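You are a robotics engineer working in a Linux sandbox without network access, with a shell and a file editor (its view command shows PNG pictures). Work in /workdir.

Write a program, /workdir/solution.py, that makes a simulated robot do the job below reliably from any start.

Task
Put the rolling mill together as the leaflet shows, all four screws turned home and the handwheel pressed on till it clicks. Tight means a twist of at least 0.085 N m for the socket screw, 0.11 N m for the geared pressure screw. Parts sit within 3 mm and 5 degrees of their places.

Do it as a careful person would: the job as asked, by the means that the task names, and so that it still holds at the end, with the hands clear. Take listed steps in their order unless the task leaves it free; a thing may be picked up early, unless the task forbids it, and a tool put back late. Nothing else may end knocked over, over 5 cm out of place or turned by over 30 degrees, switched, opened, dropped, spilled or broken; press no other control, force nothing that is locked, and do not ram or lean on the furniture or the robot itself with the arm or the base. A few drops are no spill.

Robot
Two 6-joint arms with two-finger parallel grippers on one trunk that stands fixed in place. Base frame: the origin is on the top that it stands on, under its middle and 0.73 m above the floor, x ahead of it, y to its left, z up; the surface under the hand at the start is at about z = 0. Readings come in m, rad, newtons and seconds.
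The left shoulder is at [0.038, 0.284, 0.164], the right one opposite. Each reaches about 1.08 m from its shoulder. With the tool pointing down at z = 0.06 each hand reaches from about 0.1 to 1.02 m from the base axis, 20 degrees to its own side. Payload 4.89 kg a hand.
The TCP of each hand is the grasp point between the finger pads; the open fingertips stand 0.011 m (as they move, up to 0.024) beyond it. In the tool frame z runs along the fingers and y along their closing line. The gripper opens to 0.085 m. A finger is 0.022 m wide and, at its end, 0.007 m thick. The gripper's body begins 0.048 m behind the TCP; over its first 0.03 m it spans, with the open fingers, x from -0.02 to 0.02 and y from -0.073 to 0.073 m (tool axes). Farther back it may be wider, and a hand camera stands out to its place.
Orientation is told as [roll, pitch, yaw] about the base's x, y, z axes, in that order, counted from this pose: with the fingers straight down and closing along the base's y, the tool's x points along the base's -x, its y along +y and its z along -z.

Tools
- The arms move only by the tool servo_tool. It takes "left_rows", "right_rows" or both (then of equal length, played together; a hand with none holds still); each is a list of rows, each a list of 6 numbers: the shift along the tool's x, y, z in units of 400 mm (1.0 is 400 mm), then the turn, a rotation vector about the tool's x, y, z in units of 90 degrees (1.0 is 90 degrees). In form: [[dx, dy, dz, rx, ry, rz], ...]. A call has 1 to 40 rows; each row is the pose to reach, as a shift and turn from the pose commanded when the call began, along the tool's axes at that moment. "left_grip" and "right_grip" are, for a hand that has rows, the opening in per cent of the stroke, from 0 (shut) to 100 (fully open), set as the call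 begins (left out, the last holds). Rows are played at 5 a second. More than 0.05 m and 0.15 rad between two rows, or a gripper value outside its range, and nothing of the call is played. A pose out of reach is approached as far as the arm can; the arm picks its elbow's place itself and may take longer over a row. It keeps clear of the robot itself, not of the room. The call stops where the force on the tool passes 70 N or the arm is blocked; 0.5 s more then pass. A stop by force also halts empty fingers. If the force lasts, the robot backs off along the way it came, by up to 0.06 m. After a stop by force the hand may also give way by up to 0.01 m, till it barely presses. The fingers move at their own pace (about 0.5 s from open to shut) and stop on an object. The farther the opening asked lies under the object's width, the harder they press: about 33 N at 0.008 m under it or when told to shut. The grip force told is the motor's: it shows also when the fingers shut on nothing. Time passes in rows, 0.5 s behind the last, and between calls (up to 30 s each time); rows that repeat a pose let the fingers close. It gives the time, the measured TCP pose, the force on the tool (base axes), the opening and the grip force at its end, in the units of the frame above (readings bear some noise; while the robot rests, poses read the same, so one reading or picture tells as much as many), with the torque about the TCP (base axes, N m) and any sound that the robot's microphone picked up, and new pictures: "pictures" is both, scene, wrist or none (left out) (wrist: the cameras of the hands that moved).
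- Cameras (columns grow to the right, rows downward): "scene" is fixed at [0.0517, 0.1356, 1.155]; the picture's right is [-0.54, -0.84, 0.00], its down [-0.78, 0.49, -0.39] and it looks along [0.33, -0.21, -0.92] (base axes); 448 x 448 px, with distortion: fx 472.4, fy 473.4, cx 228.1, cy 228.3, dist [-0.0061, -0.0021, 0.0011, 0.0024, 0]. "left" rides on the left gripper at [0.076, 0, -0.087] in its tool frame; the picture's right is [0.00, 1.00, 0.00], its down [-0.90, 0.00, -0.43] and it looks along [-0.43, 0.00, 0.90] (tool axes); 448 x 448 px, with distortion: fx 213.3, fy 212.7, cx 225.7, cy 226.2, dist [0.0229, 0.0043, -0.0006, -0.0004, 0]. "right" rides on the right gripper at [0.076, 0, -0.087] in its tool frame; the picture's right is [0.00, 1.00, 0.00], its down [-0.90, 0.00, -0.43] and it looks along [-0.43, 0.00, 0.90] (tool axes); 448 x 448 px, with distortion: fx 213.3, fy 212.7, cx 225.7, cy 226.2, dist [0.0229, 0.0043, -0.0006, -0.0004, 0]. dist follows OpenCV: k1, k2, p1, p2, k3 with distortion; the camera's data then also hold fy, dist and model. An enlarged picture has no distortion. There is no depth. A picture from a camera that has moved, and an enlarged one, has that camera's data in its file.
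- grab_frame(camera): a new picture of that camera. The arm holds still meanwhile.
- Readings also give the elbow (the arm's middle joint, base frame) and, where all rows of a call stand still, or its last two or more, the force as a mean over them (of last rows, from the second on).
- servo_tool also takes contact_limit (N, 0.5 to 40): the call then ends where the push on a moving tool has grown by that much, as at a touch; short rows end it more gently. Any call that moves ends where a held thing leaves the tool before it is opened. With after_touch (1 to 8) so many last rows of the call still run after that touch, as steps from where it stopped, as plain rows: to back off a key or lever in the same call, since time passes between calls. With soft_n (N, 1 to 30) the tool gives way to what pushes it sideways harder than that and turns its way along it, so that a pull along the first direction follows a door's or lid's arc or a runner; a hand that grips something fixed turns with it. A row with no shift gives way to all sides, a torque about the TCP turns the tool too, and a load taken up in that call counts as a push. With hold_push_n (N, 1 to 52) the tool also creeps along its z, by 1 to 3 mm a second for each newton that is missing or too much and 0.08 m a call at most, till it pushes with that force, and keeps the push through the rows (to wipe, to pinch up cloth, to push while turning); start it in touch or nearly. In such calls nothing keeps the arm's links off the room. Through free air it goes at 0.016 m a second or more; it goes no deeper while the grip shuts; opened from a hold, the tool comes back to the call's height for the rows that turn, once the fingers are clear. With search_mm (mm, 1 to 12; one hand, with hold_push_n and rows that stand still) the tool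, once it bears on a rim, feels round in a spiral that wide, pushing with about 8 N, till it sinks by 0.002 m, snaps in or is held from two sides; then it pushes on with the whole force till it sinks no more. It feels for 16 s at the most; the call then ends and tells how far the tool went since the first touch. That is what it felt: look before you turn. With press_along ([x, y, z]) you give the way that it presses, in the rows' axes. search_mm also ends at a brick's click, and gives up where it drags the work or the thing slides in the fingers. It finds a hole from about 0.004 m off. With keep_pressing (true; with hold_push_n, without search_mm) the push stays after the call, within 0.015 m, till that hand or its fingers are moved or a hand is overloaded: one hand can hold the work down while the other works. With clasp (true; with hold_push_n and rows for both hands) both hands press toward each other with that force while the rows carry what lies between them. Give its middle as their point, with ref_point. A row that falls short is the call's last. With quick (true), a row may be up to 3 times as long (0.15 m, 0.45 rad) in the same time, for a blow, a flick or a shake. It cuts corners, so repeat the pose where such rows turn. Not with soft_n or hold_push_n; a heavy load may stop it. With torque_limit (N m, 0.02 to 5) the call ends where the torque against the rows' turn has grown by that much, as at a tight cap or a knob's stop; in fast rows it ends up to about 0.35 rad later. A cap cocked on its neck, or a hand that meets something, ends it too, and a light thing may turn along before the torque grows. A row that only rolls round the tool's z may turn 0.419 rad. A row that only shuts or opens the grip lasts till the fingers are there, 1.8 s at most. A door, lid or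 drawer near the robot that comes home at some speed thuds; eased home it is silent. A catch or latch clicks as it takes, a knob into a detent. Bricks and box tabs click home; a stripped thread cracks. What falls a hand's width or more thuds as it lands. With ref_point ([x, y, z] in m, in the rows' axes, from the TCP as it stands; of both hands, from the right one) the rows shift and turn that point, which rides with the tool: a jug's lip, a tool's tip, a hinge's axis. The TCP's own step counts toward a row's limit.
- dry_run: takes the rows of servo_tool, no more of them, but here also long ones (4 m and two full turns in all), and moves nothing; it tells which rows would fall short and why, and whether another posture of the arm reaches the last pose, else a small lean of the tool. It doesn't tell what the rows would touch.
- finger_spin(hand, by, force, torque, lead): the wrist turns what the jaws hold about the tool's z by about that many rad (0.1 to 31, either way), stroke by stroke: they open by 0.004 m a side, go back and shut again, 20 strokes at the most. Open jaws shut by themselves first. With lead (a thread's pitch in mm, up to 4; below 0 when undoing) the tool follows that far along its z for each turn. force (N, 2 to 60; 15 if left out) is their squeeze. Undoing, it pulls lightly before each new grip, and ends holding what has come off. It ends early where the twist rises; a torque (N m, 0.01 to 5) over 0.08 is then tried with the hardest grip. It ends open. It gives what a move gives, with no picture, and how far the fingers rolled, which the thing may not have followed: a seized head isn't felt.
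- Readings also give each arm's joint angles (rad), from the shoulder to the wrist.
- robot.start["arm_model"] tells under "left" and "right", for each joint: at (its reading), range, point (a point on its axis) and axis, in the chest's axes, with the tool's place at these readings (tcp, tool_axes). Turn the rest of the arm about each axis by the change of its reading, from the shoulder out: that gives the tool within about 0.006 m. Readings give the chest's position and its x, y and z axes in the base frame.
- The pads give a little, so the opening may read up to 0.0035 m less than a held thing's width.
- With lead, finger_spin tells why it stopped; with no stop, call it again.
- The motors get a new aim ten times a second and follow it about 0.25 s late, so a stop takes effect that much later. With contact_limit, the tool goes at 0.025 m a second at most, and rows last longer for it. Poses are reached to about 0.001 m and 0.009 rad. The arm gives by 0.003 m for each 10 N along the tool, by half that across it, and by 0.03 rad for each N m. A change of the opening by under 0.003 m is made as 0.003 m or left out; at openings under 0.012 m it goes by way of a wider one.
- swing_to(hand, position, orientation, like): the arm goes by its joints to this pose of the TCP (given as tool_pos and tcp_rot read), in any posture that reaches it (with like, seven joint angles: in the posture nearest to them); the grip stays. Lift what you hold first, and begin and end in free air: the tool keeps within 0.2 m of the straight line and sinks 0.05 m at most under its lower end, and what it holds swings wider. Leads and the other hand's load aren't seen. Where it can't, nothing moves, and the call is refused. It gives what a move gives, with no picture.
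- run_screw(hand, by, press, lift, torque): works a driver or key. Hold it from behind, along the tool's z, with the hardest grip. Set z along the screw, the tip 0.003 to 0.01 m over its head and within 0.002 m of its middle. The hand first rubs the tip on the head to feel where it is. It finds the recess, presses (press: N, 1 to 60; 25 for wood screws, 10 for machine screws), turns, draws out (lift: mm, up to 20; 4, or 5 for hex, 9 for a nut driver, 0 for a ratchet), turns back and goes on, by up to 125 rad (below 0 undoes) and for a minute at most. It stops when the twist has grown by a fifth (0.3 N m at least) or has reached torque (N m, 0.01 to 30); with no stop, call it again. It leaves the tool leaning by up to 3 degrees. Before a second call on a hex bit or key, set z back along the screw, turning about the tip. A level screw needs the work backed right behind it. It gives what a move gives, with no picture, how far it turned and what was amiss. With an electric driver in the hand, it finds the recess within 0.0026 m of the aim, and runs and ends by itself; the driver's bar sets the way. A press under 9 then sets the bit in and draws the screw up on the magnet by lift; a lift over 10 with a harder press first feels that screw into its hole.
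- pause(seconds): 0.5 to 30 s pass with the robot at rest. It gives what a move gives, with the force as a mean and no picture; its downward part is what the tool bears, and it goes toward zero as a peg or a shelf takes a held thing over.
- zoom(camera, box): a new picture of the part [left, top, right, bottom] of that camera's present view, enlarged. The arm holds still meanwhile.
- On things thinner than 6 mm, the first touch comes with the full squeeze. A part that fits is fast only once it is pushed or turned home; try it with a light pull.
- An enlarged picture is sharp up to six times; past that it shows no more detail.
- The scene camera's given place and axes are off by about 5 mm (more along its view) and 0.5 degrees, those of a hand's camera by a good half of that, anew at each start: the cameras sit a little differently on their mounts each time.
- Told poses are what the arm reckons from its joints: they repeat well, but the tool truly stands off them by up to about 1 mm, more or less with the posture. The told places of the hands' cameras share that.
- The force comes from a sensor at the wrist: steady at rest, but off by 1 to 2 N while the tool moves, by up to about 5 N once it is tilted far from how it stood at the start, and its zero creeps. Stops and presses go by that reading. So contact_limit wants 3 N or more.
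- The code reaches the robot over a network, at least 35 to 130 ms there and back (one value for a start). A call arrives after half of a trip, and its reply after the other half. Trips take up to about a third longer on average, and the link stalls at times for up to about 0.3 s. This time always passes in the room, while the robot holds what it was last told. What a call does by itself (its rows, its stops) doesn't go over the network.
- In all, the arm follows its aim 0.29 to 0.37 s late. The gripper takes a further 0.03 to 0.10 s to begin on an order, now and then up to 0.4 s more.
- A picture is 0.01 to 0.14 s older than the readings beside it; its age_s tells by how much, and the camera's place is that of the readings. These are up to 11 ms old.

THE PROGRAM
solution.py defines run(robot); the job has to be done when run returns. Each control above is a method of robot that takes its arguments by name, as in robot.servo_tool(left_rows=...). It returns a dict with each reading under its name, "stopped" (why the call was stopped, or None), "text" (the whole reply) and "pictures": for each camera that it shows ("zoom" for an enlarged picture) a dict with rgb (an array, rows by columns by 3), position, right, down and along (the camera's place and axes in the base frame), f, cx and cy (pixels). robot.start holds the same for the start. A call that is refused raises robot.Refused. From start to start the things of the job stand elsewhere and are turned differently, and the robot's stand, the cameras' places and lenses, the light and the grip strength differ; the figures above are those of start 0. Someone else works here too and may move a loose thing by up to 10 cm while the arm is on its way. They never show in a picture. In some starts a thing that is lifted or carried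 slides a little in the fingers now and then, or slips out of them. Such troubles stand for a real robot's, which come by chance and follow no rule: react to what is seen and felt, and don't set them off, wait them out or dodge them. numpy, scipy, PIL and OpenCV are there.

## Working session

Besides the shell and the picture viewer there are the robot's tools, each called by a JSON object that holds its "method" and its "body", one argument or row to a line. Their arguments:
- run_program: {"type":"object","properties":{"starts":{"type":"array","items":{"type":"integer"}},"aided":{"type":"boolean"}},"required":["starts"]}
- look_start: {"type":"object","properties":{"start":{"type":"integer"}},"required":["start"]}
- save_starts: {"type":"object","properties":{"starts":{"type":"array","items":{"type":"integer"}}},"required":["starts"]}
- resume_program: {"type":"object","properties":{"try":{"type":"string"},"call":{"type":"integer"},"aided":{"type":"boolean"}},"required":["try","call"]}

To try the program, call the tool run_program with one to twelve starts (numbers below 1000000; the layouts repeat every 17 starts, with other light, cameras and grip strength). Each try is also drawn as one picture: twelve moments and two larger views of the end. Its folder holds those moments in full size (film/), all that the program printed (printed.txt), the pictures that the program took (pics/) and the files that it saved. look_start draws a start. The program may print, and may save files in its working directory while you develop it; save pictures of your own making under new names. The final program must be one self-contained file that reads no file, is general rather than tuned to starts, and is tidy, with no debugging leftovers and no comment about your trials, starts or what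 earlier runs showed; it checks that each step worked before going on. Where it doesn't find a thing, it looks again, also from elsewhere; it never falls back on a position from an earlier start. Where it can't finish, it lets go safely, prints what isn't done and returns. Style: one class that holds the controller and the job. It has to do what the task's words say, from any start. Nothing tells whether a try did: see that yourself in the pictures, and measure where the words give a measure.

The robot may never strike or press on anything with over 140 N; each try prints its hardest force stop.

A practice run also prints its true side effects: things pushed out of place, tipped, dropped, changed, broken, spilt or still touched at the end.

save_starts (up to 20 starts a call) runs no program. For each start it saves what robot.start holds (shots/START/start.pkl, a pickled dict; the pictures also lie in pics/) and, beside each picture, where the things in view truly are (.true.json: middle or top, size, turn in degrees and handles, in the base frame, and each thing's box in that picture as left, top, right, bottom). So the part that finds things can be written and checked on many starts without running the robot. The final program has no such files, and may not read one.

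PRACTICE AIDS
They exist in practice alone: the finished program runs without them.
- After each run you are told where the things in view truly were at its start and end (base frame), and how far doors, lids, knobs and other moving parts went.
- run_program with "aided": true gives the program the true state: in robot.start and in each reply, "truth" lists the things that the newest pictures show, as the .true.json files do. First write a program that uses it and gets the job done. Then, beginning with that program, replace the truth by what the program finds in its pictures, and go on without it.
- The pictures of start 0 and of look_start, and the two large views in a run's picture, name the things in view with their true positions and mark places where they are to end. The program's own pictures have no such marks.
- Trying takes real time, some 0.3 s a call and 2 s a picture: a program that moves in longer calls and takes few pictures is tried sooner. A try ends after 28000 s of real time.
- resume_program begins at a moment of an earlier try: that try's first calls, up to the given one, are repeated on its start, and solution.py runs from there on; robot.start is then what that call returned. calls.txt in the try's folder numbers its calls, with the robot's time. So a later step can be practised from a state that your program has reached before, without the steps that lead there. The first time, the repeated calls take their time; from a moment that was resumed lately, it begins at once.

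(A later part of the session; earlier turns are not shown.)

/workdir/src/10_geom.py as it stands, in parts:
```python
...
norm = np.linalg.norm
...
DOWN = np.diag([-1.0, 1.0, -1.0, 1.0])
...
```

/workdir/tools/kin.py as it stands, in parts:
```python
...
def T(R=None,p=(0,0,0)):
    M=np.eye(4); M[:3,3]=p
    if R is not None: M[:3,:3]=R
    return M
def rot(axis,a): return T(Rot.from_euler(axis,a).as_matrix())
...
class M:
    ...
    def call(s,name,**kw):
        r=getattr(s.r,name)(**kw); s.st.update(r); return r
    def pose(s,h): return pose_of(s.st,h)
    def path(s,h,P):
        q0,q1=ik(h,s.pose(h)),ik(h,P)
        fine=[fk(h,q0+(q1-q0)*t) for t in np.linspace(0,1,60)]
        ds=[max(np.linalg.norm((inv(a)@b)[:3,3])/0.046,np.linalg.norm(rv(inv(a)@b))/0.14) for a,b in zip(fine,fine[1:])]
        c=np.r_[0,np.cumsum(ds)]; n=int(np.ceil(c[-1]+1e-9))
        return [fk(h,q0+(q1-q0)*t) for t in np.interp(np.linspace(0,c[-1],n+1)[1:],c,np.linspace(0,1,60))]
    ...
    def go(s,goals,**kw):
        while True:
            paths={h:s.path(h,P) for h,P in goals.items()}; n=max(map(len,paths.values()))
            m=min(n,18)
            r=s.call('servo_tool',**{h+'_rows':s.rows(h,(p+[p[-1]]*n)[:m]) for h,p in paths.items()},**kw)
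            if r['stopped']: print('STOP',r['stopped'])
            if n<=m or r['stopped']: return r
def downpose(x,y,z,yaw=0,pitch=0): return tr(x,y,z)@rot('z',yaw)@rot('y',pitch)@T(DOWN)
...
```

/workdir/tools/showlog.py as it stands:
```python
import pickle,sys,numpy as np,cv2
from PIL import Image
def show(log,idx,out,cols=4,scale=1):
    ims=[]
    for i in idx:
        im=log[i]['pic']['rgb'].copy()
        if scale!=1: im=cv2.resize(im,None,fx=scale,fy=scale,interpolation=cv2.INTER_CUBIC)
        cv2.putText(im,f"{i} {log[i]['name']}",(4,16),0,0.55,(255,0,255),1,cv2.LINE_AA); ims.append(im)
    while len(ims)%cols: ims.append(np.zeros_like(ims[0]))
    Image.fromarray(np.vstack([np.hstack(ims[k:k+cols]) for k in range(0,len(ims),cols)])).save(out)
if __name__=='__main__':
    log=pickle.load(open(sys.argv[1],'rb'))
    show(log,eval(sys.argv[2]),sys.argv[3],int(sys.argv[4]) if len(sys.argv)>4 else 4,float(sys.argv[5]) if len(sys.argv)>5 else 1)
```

View /workdir/v/a.png

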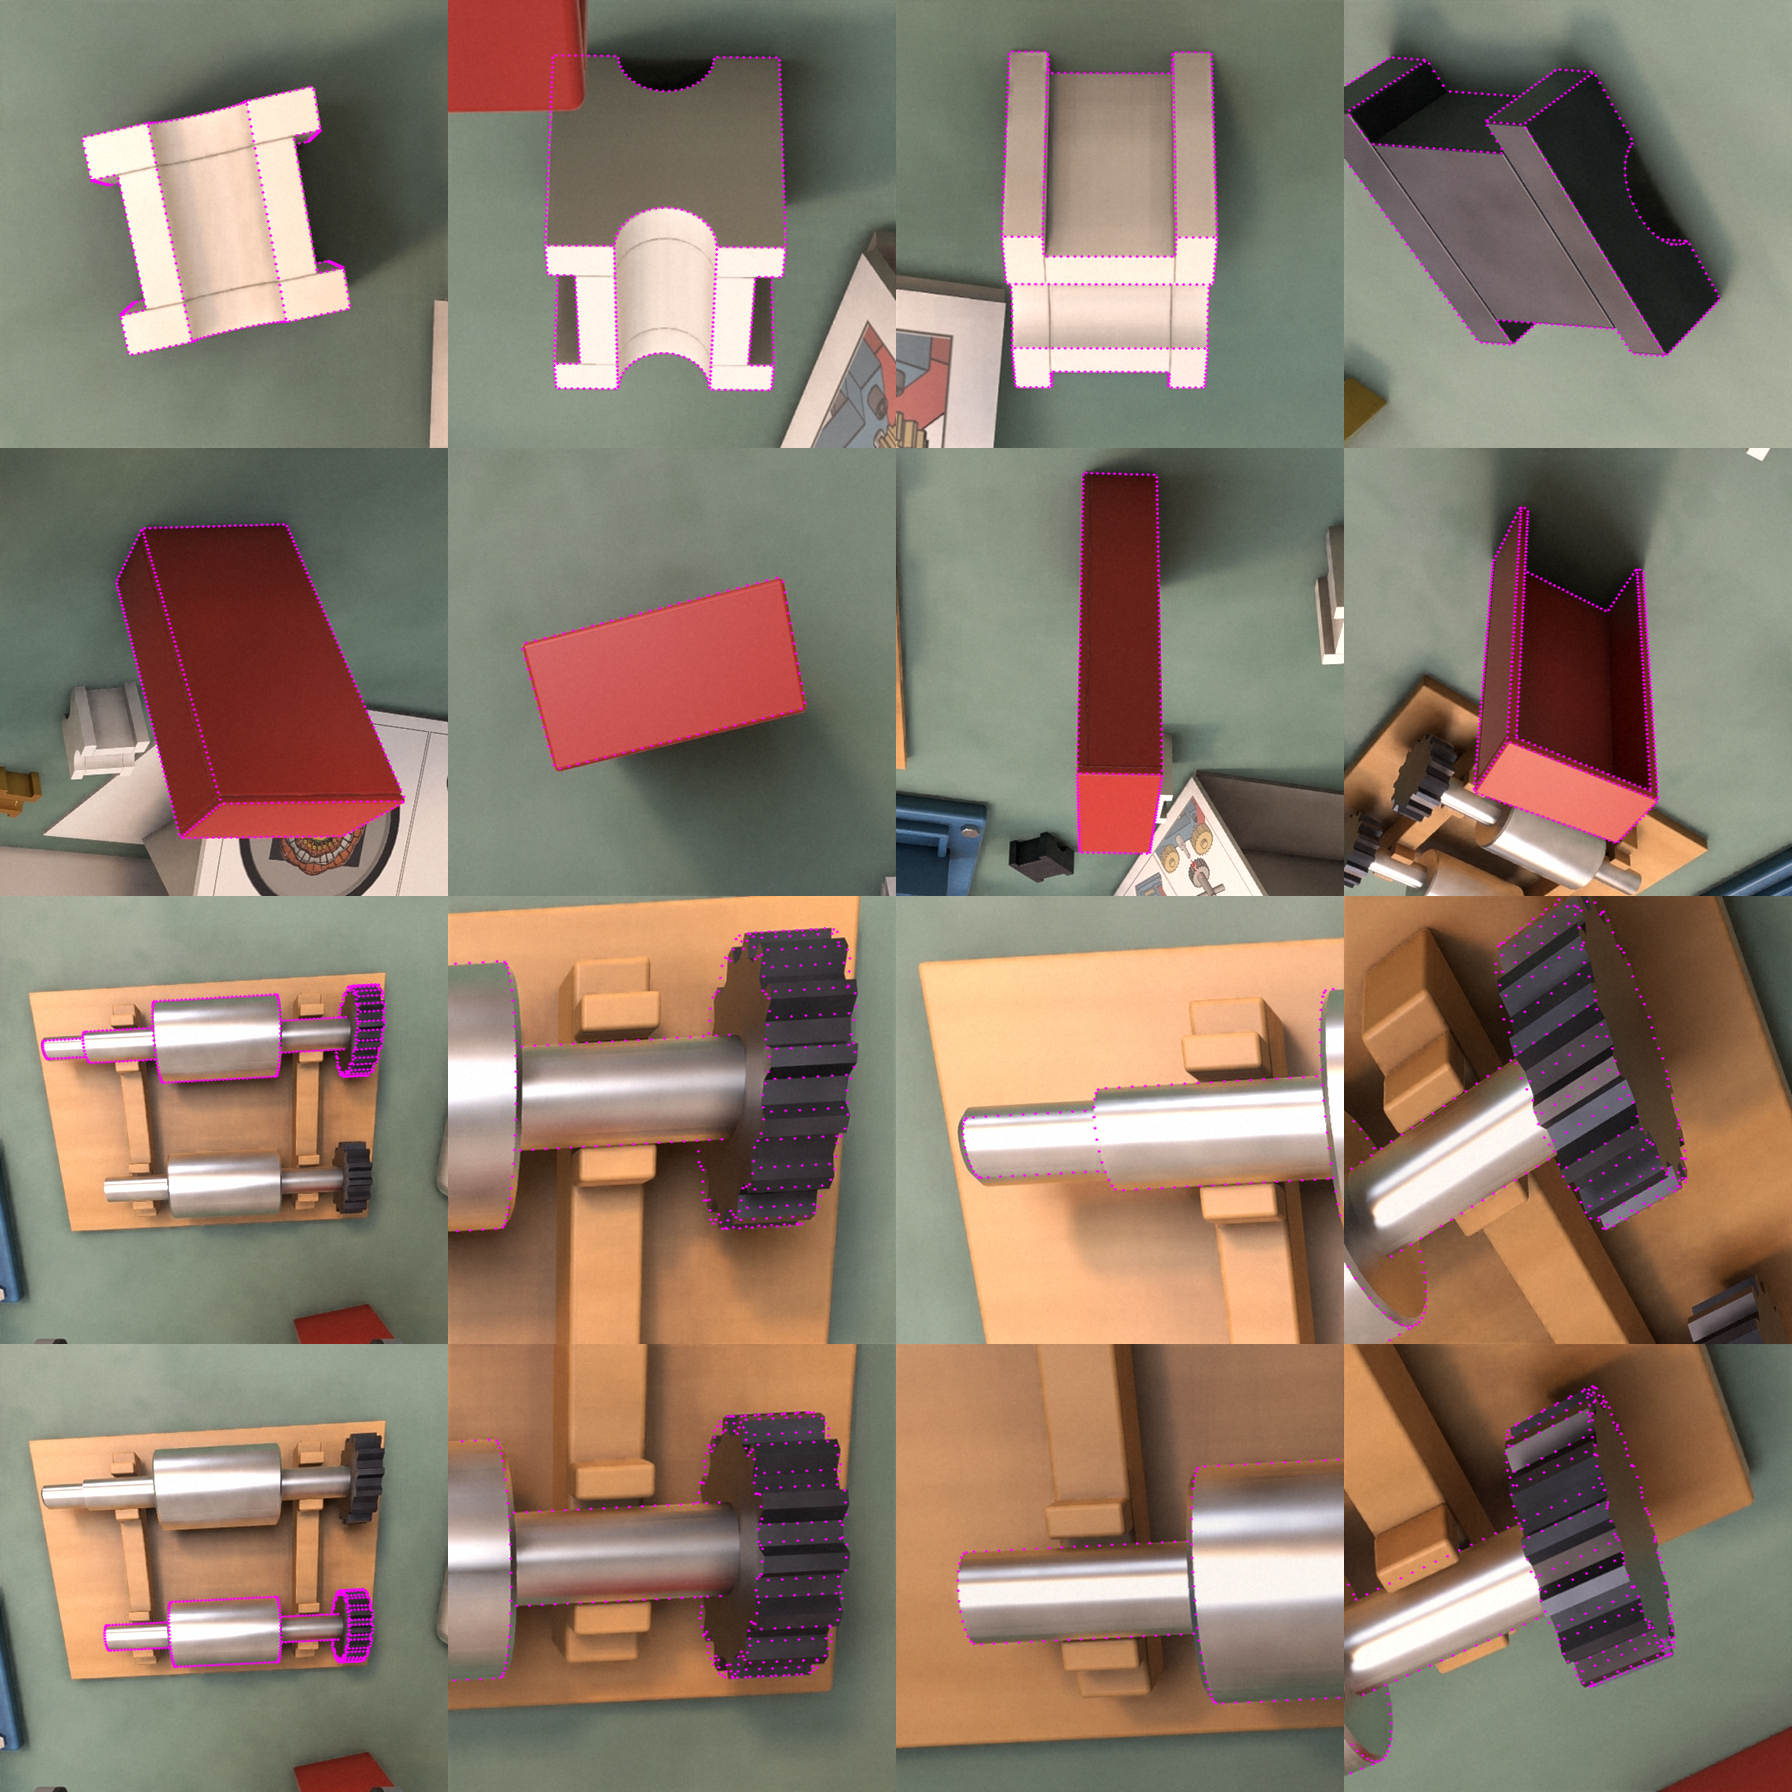

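```bash
cd /workdir
cat >> tools/kin.py <<'E'
CAM=np.array([0.076,0,-0.087]); CAM_AL=np.array([-0.43,0,0.903])
def view_pose(target,dist,yaw,tilt,off=-0.35):
    ca=np.arctan2(0.43,0.903)+off
    R=(rot('z',yaw)@rot('y',-(tilt-ca)))[:3,:3]@DOWN
    c=np.array(target)-R@np.array([-np.sin(ca),0,np.cos(ca)])*dist
    return T(R,c-R@CAM)
def zoom_at(m,h,pt,rad):
    P=m.pose(h); p,R=P[:3,3],P[:3,:3]
    c=p+R@CAM; al=R@CAM_AL/np.linalg.norm(CAM_AL); ri=R[:,1]; dn=np.cross(al,ri)
    v=np.array(pt)-c; z=v@al
    u=225.7+213.3*(v@ri)/z; w=226.2+213.3*(v@dn)/z; k=213.3*rad/z
    k=int(min(224,max(20,round(k)))); u=int(np.clip(round(u),k,448-k)); w=int(np.clip(round(w),k,448-k))
    return m.r.zoom(camera=h,box=[u-k,w-k,u+k,w+k])
E
cat > solution.py <<'E'
import sys,os,time,pickle
sys.path.insert(0,'/workdir/tools')
from kin import *
def run(robot):
    m=M(robot); log=[]; pi=np.pi; f=open('out.txt','w')
    def shot(h,name,Tg,rad):
        r=zoom_at(m,h,Tg,rad)
        log.append(dict(name=name,h=h,pic=r['pictures']['zoom'],pose=m.pose(h),other=m.pose('left' if h=='right' else 'right'),w=(m.st['left_width'],m.st['right_width'])))
    def view(h,Tg,dist,yaw,tilt,shots,off=-0.35):
        P=view_pose(Tg,dist,yaw,tilt,off)
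        m.go({h:P}); print(shots[0][0],np.linalg.norm(m.pose(h)[:3,3]-P[:3,3]).round(4),file=f)
        for n,t,r in shots: shot(h,n,t,r)
    A=np.array
    F=A([0.378,-0.08,0.07]); bea=A([0.157,-0.01,0.009]); gs=A([0.31,-0.074,0.021]); br=A([0.197,-0.094,0.02]); sc=A([0.224,-0.173,0.004])
    tee=A([0.397,-0.439,0.027]); hw=A([0.462,-0.292,0.053]); hk=A([0.464,-0.438,0.064]); s2=A([0.389,-0.324,0.01]); bd=A([0.38,-0.34,0.0]); g2=A([0.491,-0.154,0.021])
    m.go({'left':downpose(0.4,0.35,0.35),'right':downpose(0.5,-0.3,0.35)})
    view('right',F,0.28,0,0,[('frame',F,0.11)])
    view('right',F,0.28,pi/2,0.8,[('frame',F,0.11),('g2',g2,0.04),('gs',gs,0.04)])
    view('right',F,0.28,pi/2,0.0,[('frame',F,0.11)])
    view('right',F,0.28,pi,0.5,[('frame',F,0.11),('gs',gs,0.04),('br',br,0.07)])
    view('right',br,0.25,pi,0.6,[('br',br,0.07),('sc',sc,0.03),('bea',bea,0.035)])
    view('right',br,0.24,pi*0.75,0,[('br',br,0.07),('br',br+[0.035,-0.01,0],0.04),('br',br+[-0.035,0.01,0],0.04),('sc',sc,0.03),('bea',bea,0.035)])
    view('right',bea,0.26,pi/2+0.3,0.8,[('bea',bea,0.035),('br',br,0.07),('sc',sc,0.03)])
    view('right',A([0,0,0.1]),0.35,pi*0.8,1.0,[('mast',A([0,0,0.12]),0.2)])
    view('right',bd,0.35,pi,0.5,[('board',bd,0.2),('rbase',A([0.06,-0.42,0.1]),0.2)])
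    view('right',bd,0.33,pi/2,0.3,[('board',bd,0.2),('hw',hw,0.06),('tee',tee,0.045)])
    view('right',bd,0.35,0,0,[('board',bd,0.2),('hw',hw,0.06),('tee',tee,0.045),('g2',g2,0.04)])
    view('right',bd,0.35,-pi/2,0.6,[('board',bd,0.2),('hw',hw,0.06),('tee',tee,0.045)])
    view('right',A([0.6,-0.1,0.1]),0.4,pi/2-0.3,0.8,[('leaf',A([0.6,-0.1,0.12]),0.3)])
    view('right',A([0.6,-0.1,0.1]),0.45,0,0.3,[('leaf',A([0.6,-0.1,0.12]),0.3)])
    # the left gripper seen by the right camera
    G=A([0.4,0.12,0.2])
    m.go({'right':downpose(0.45,-0.3,0.4)})
    P=view_pose(G+[0,0,0.08],0.35,pi/2,1.45); m.go({'right':P})
    for yaw in (pi/2,0):
        m.go({'left':downpose(*G,yaw)})
        for g in (100,45,0):
            m.call('servo_tool',left_rows=[[0]*6]*3,left_grip=g)
            shot('right','grip',G+[0,0,0.07],0.13)
            if yaw: 
                r=robot.zoom(camera='left',box=[0,0,448,448]); log.append(dict(name='own',h='left',pic=r['pictures']['zoom'],pose=m.pose('left'),w=(m.st['left_width'],m.st['right_width'])))
                shot('right','tip',G+[0,0,0.01],0.065)
        shot('right','arm',G+[0,0,0.15],0.25)
    r=robot.dry_run(left_rows=[[0,0,0.1,0,0,0],[0.9,0,0.1,0,0,0],[-3,0,0,0,0,0]]); print({k:v for k,v in r.items()})
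    pickle.dump(log,open('log.pkl','wb'))
E
```

```text
(no output)
```

{"method": "run_program", "body": {
  "starts": [0],
  "aided": true
}}

```text
start 0: the program ran to its end; ended at 81 s after 78 calls; force stops 0; side effects: none; picture: runs/007_start0/film.png
truly, at the start (base frame, m): bronze bearing middle [0.157, -0.01, 0.009], turned -71.0 degrees; bronze bearing middle [0.642, 0.243, 0.009], turned 86.0 degrees; white nylon saddle middle [0.504, 0.103, 0.019], turned -78.0 degrees; white nylon saddle middle [0.551, 0.254, 0.019], turned 110.0 degrees; black pressure block middle [0.248, 0.007, 0.009], turned 166.0 degrees; black pressure block middle [0.476, -0.03, 0.009], turned -135.0 degrees; long roller middle [0.278, 0.149, 0.031], turned -177.0 degrees; short roller middle [0.349, 0.164, 0.031], turned -177.0 degrees; red gear guard middle [0.456, 0.237, 0.059], turned 13.0 degrees; blue bridge middle [0.197, -0.094, 0.02], turned 166.0 degrees; geared tee handle middle [0.397, -0.439, 0.027], turned -169.0 degrees; socket screw middle [0.224, -0.173, 0.004], turned -175.0 degrees; geared pressure screw middle [0.31, -0.074, 0.021], turned -76.0 degrees; geared pressure screw middle [0.491, -0.154, 0.021], turned 51.0 degrees; black handwheel middle [0.462, -0.292, 0.053], turned 1.0 degrees; yellow hex key middle [0.464, -0.438, 0.064], turned -89.0 degrees
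truly, at the end (base frame, m): bronze bearing middle [0.157, -0.01, 0.009], turned -71.0 degrees; bronze bearing middle [0.642, 0.243, 0.009], turned 86.0 degrees; white nylon saddle middle [0.504, 0.103, 0.019], turned -78.0 degrees; white nylon saddle middle [0.551, 0.254, 0.019], turned 110.0 degrees; black pressure block middle [0.248, 0.007, 0.009], turned 166.0 degrees; black pressure block middle [0.476, -0.03, 0.009], turned -135.0 degrees; long roller middle [0.278, 0.149, 0.031], turned -177.0 degrees; short roller middle [0.349, 0.164, 0.031], turned -177.0 degrees; red gear guard middle [0.456, 0.237, 0.059], turned 13.0 degrees; blue bridge middle [0.197, -0.094, 0.02], turned 166.0 degrees; geared tee handle middle [0.397, -0.439, 0.027], turned -169.0 degrees; socket screw middle [0.224, -0.173, 0.004], turned -175.0 degrees; geared pressure screw middle [0.31, -0.074, 0.021], turned -76.0 degrees; geared pressure screw middle [0.491, -0.154, 0.021], turned 51.0 degrees; black handwheel middle [0.462, -0.292, 0.053], turned 1.0 degrees; roller rest middle [0.313, 0.151, 0.016], turned -87.0 degrees
t its end (1 is at the shoulder); short by 0.707 m and 0.0 rad; no clear posture reaches the last pose from here)', 'truth': [{'name': 'bronze bearing', 'centre': [0.157, -0.01, 0.009], 'size': [0.031, 0.034, 0.018], 'yaw': -71.0, 'tilt': 0, 'foot_top_z': [0.0, 0.018]}, {'name': 'bronze bearing', 'centre': [0.642, 0.243, 0.009], 'size': [0.031, 0.034, 0.018], 'yaw': 86.0, 'tilt': 0, 'foot_top_z': [0.0, 0.018]}, {'name': 'white nylon saddle', 'centre': [0.504, 0.103, 0.019], 'size': [0.031, 0.034, 0.037], 'yaw': -78.0, 'tilt': 0, 'foot_top_z': [0.0, 0.037]}, {'name': 'white nylon saddle', 'centre': [0.551, 0.254, 0.019], 'size': [0.031, 0.034, 0.037], 'yaw':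 110.0, 'tilt': 0, 'foot_top_z': [0.0, 0.037]}, {'name': 'black pressure block', 'centre': [0.248, 0.007, 0.009], 'size': [0.031, 0.034, 0.018], 'yaw': 166.0, 'tilt': 0, 'foot_top_z': [0.0, 0.018]}, {'name': 'black pressure block', 'centre': [0.476, -0.03, 0.009], 'size': [0.031, 0.034, 0.018], 'yaw': -135.0, 'tilt': 0, 'foot_top_z': [0.0, 0.018]}, {'name': 'long roller', 'centre': [0.278, 0.149, 0.031], 'size': [0.036, 0.036, 0.164], 'yaw': -177.0, 'tilt': 90, 'foot_top_z': [0.011, 0.051]}, {'name': 'short roller', 'centre': [0.349, 0.164, 0.031], 'size': [0.036, 0.036, 0.143], 'yaw': -177.0, 'tilt': 90, 'foot_top_z': [0.011, 0.051]}, {'name': 'red gear guard', 'centre': [0.456, 0.237, 0.059], 'size': [0.026, 0.054, 0.118], 'yaw': 13.0, 'tilt': 0, 'foot_top_z': [0.0, 0.118]}, {'name': 'blue bridge', 'centre': [0.197, -0.094, 0.02], 'size': [0.112, 0.072, 0.04], 'yaw': 166.0, 'tilt': 0, 'foot_top_z': [0.0, 0.04]}, {'name': 'geared tee handle', 'centre': [0.397, -0.439, 0.027], 'size': [0.07, 0.045, 0.042], 'yaw': -169.0, 'tilt': 0, 'foot_top_z': [0.006, 0.048]}, {'name': 'socket screw', 'centre': [0.224, -0.173, 0.004], 'size': [0.01, 0.01, 0.026], 'yaw': -175.0, 'tilt': 83, 'foot_top_z': [-0.004, 0.011]}, {'name': 'geared pressure screw', 'centre': [0.31, -0.074, 0.021], 'size': [0.045, 0.045, 0.042], 'yaw': -76.0, 'tilt': 0, 'foot_top_z': [0.0, 0.042]}, {'name': 'geared pressure screw', 'centre': [0.491, -0.154, 0.021], 'size': [0.045, 0.045, 0.042], 'yaw': 51.0, 'tilt': 0, 'foot_top_z': [0.0, 0.042]}, {'name': 'black handwheel', 'centre': [0.462, -0.292, 0.053], 'size': [0.094, 0.094, 0.02], 'yaw': 1.0, 'tilt': 90, 'foot_top_z': [0.004, 0.102]}, {'name': 'roller rest', 'centre': [0.313, 0.151, 0.016], 'size': [0.19, 0.132, 0.032], 'yaw': -87.0, 'tilt': 0, 'foot_top_z':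 [0.0, 0.032]}], 'pictures': {}}
```

```bash
cd /workdir; cat runs/007_start0/out.txt | tr '\n' ' '; python3 tools/showlog.py runs/007_start0/log.pkl "[2,3,8,9,10,11,14,15,16,17,19,21,20,25,32,33]" v/a.png; python3 -c "
import pickle;l=pickle.load(open('runs/007_start0/log.pkl','rb'));print([(i,e['name'],e['w'][0]) for i,e in enumerate(l) if i>31])"; python3 tools/showlog.py runs/007_start0/log.pkl "range(34,48)" v/b.png 5 0.85
```

```text
frame 0.0009 frame 0.0008 frame 0.0011 frame 0.001 br 0.0007 br 0.001 bea 0.001 mast 0.0006 board 0.0004 board 0.0004 board 0.0009 board 0.0005 leaf 0.0004 leaf 0.0013 [(32, 'leaf', 0.0852), (33, 'leaf', 0.0852), (34, 'grip', 0.0852), (35, 'own', 0.0852), (36, 'tip', 0.0852), (37, 'grip', 0.0384), (38, 'own', 0.0384), (39, 'tip', 0.0384), (40, 'grip', 0.0), (41, 'own', 0.0), (42, 'tip', 0.0), (43, 'arm', 0.0), (44, 'grip', 0.0852), (45, 'grip', 0.038), (46, 'grip', 0.0), (47, 'arm', 0.0)]
```

View /workdir/v/a.png

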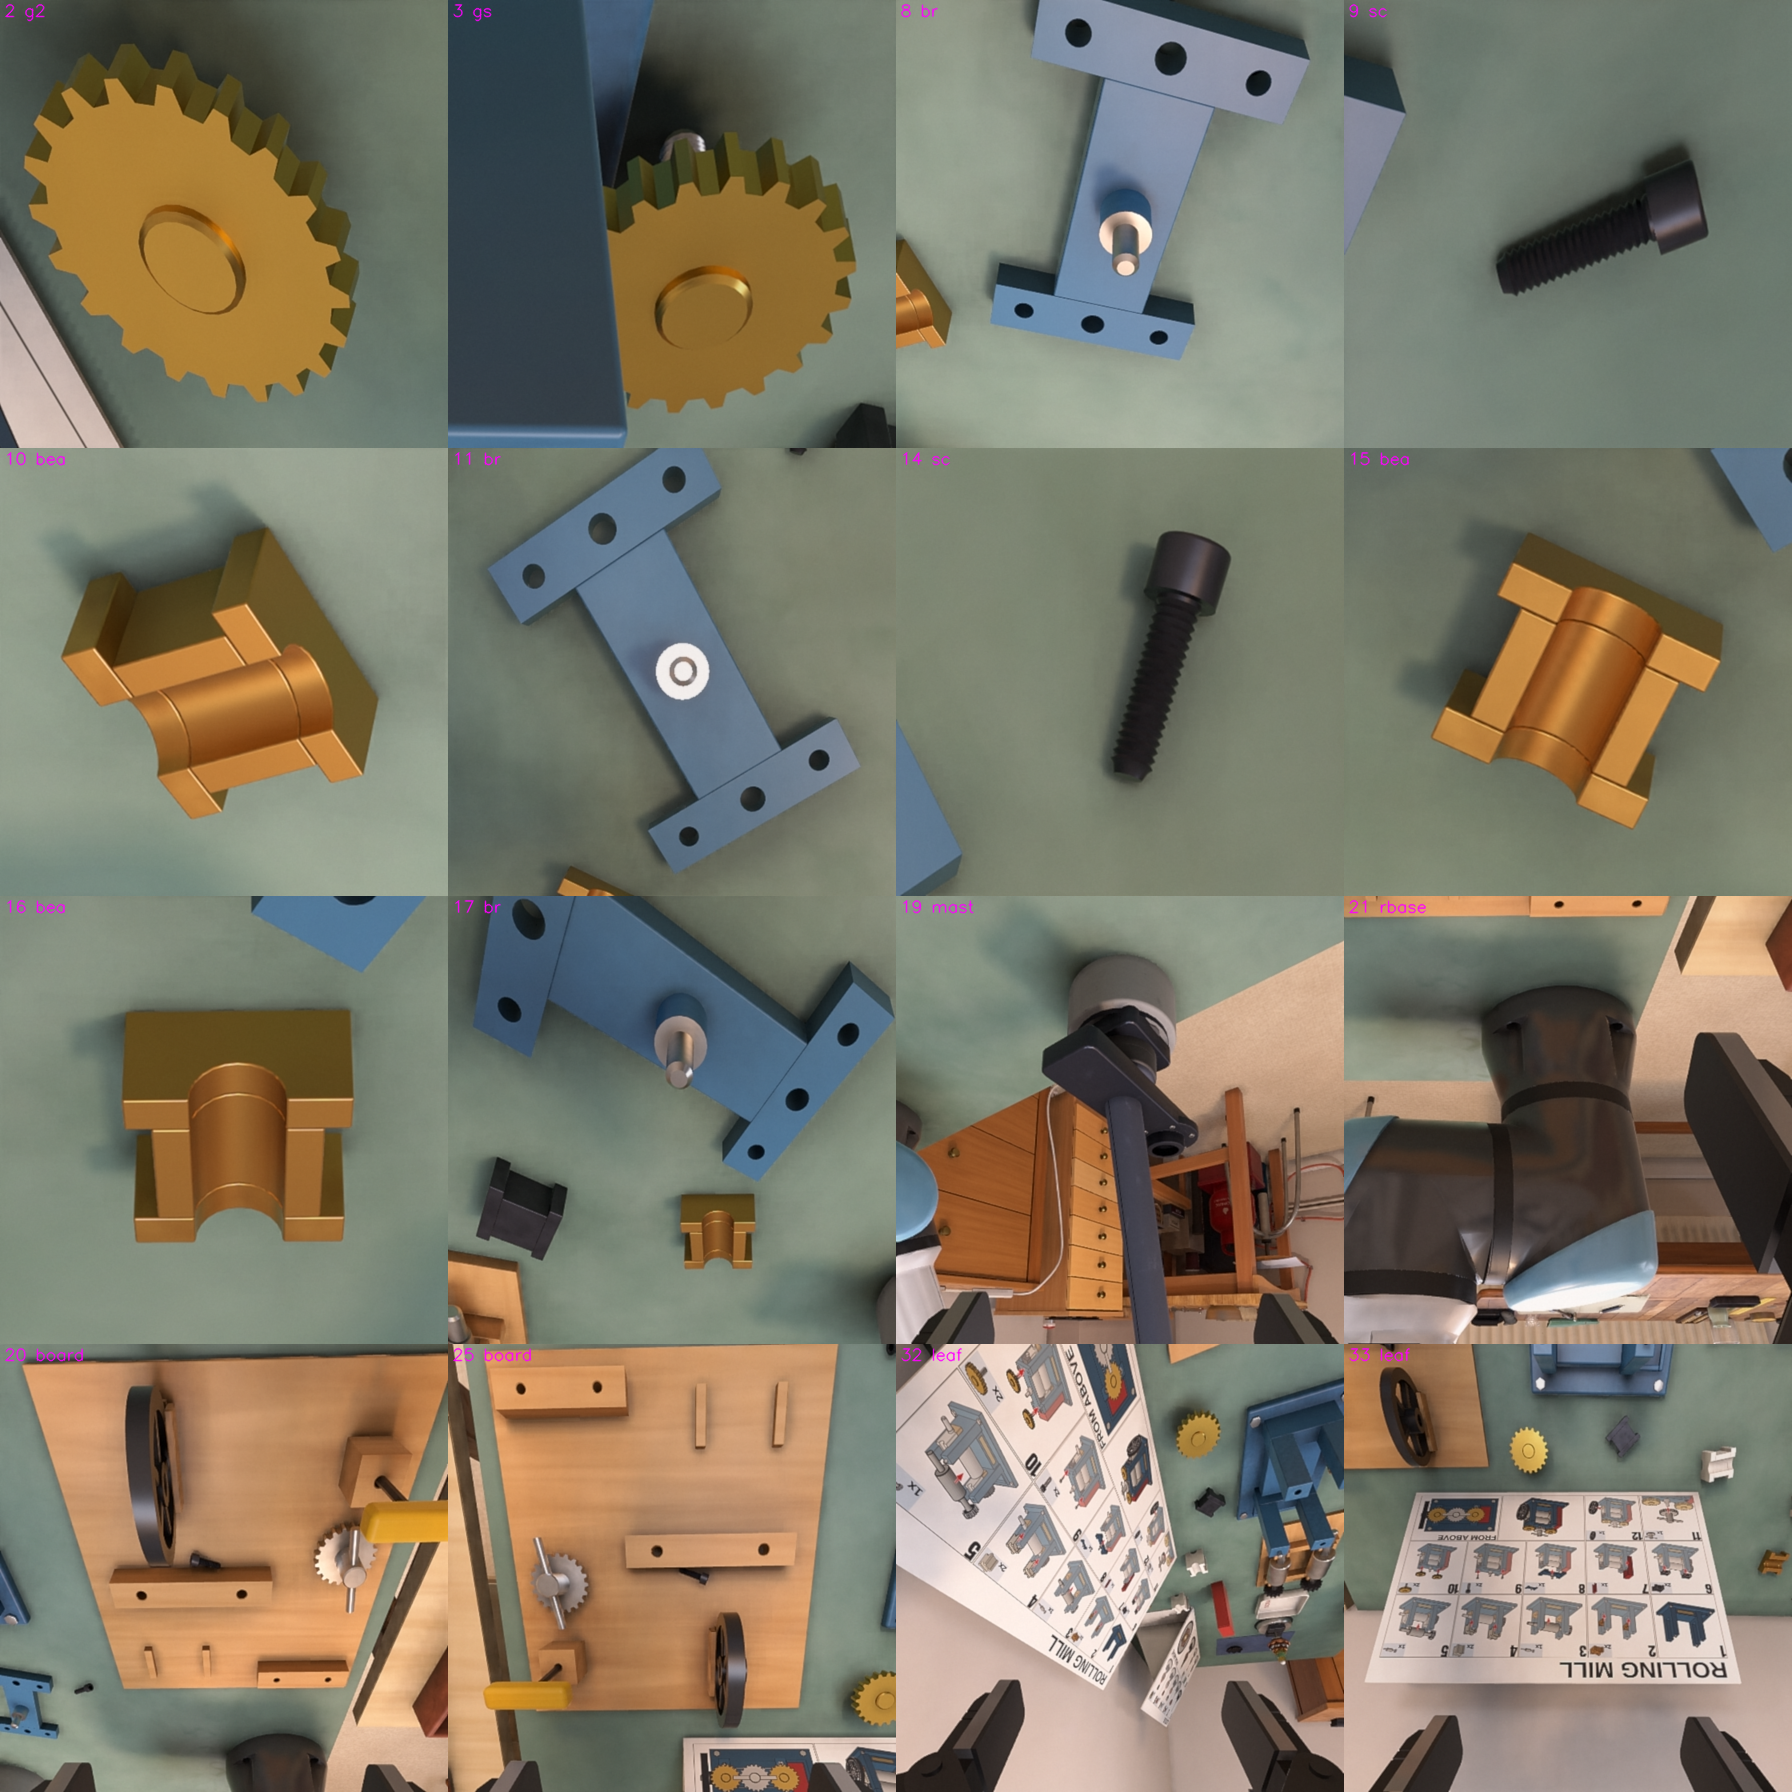

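View /workdir/v/b.png

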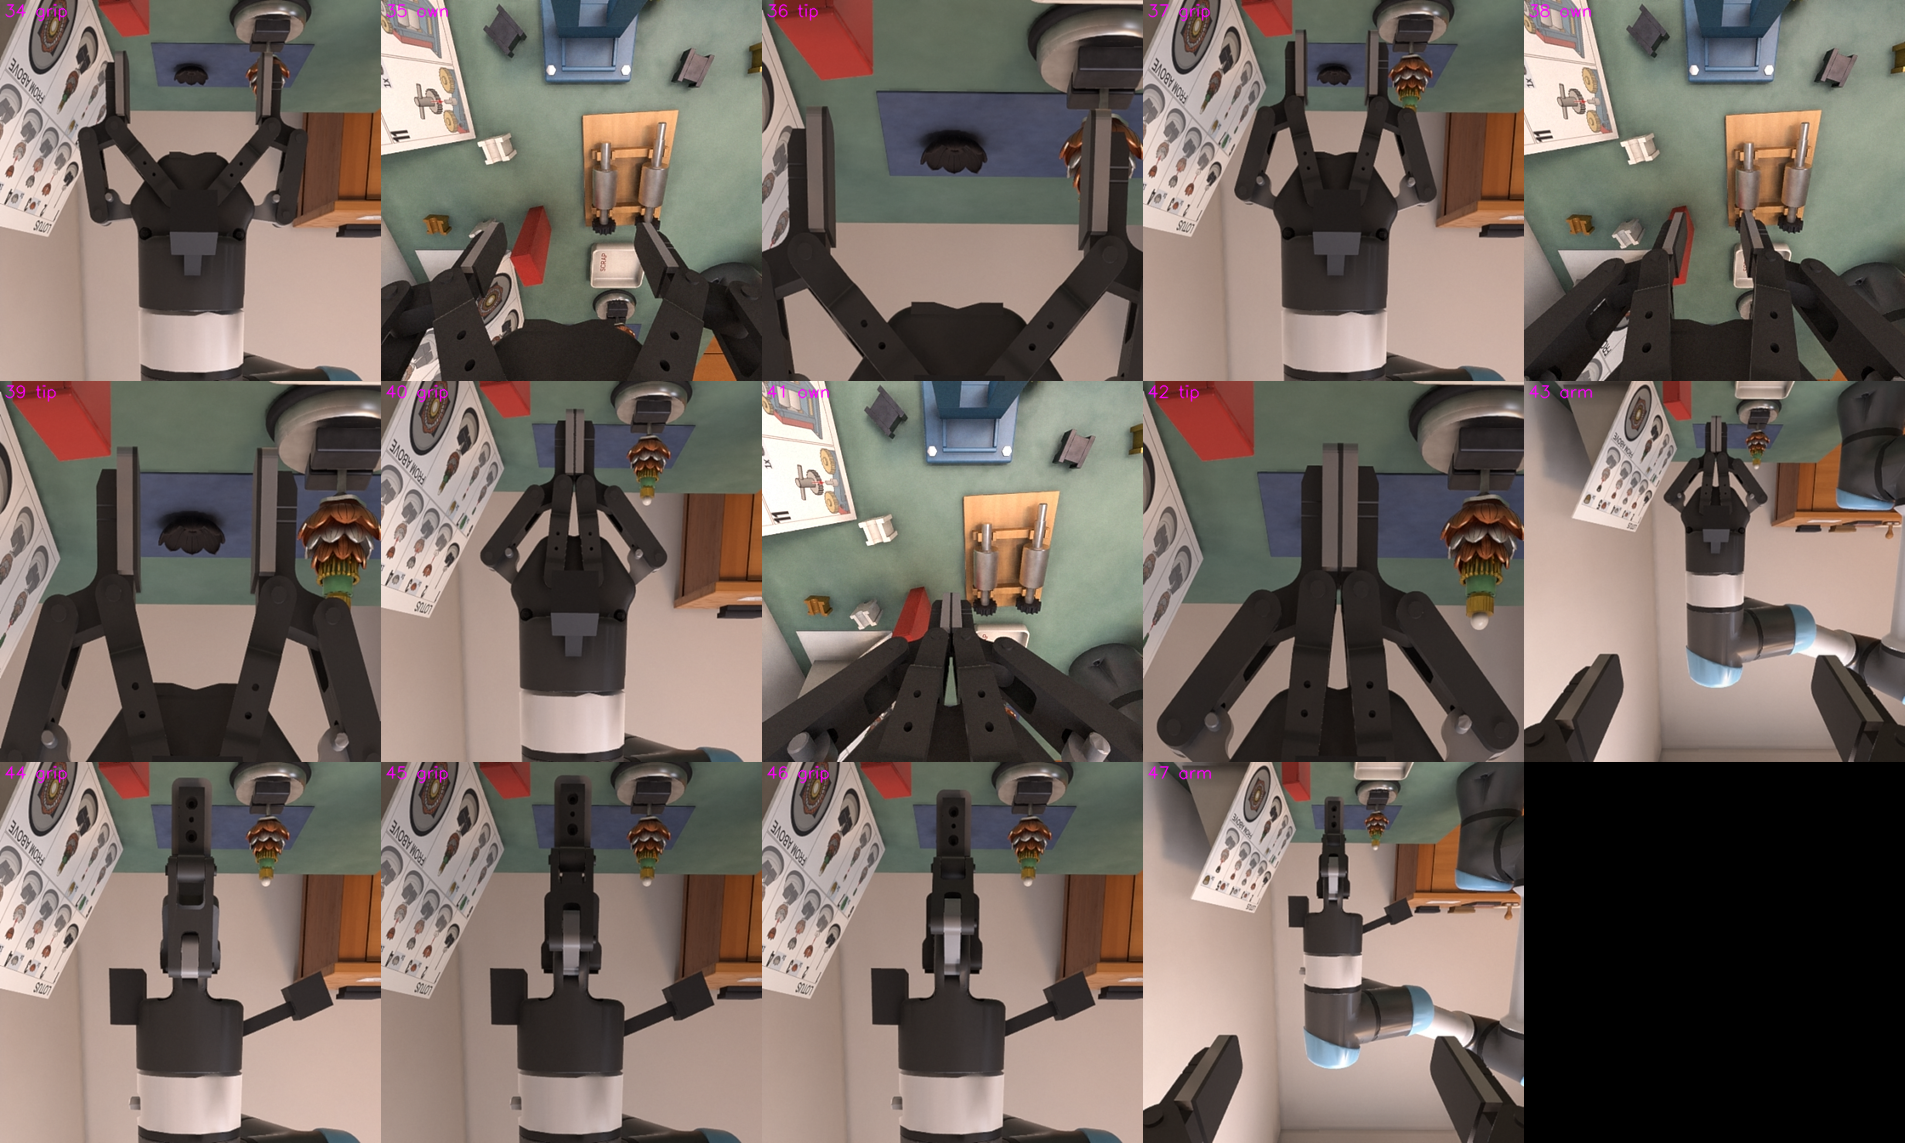

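```bash
cd /workdir; head -c 900 runs/007_start0/printed.txt
```

```text
{'stopped': None, 'text': 'left hand would fall short: row 3 (row 3: joint 3 at its end (1 is at the shoulder); short by 0.707 m and 0.0 rad; no clear posture reaches the last pose from here)', 'left hand would fall short': 'row 3 (row 3: joint 3 at its end (1 is at the shoulder); short by 0.707 m and 0.0 rad; no clear posture reaches the last pose from here)', 'truth': [{'name': 'bronze bearing', 'centre': [0.157, -0.01, 0.009], 'size': [0.031, 0.034, 0.018], 'yaw': -71.0, 'tilt': 0, 'foot_top_z': [0.0, 0.018]}, {'name': 'bronze bearing', 'centre': [0.642, 0.243, 0.009], 'size': [0.031, 0.034, 0.018], 'yaw': 86.0, 'tilt': 0, 'foot_top_z': [0.0, 0.018]}, {'name': 'white nylon saddle', 'centre': [0.504, 0.103, 0.019], 'size': [0.031, 0.034, 0.037], 'yaw': -78.0, 'tilt': 0, 'foot_top_z': [0.0, 0.037]}, {'name': 'white nylon saddle', 'centre': [0.551, 0.254, 0.019], 'size': [0.031, 0.034, 0
```

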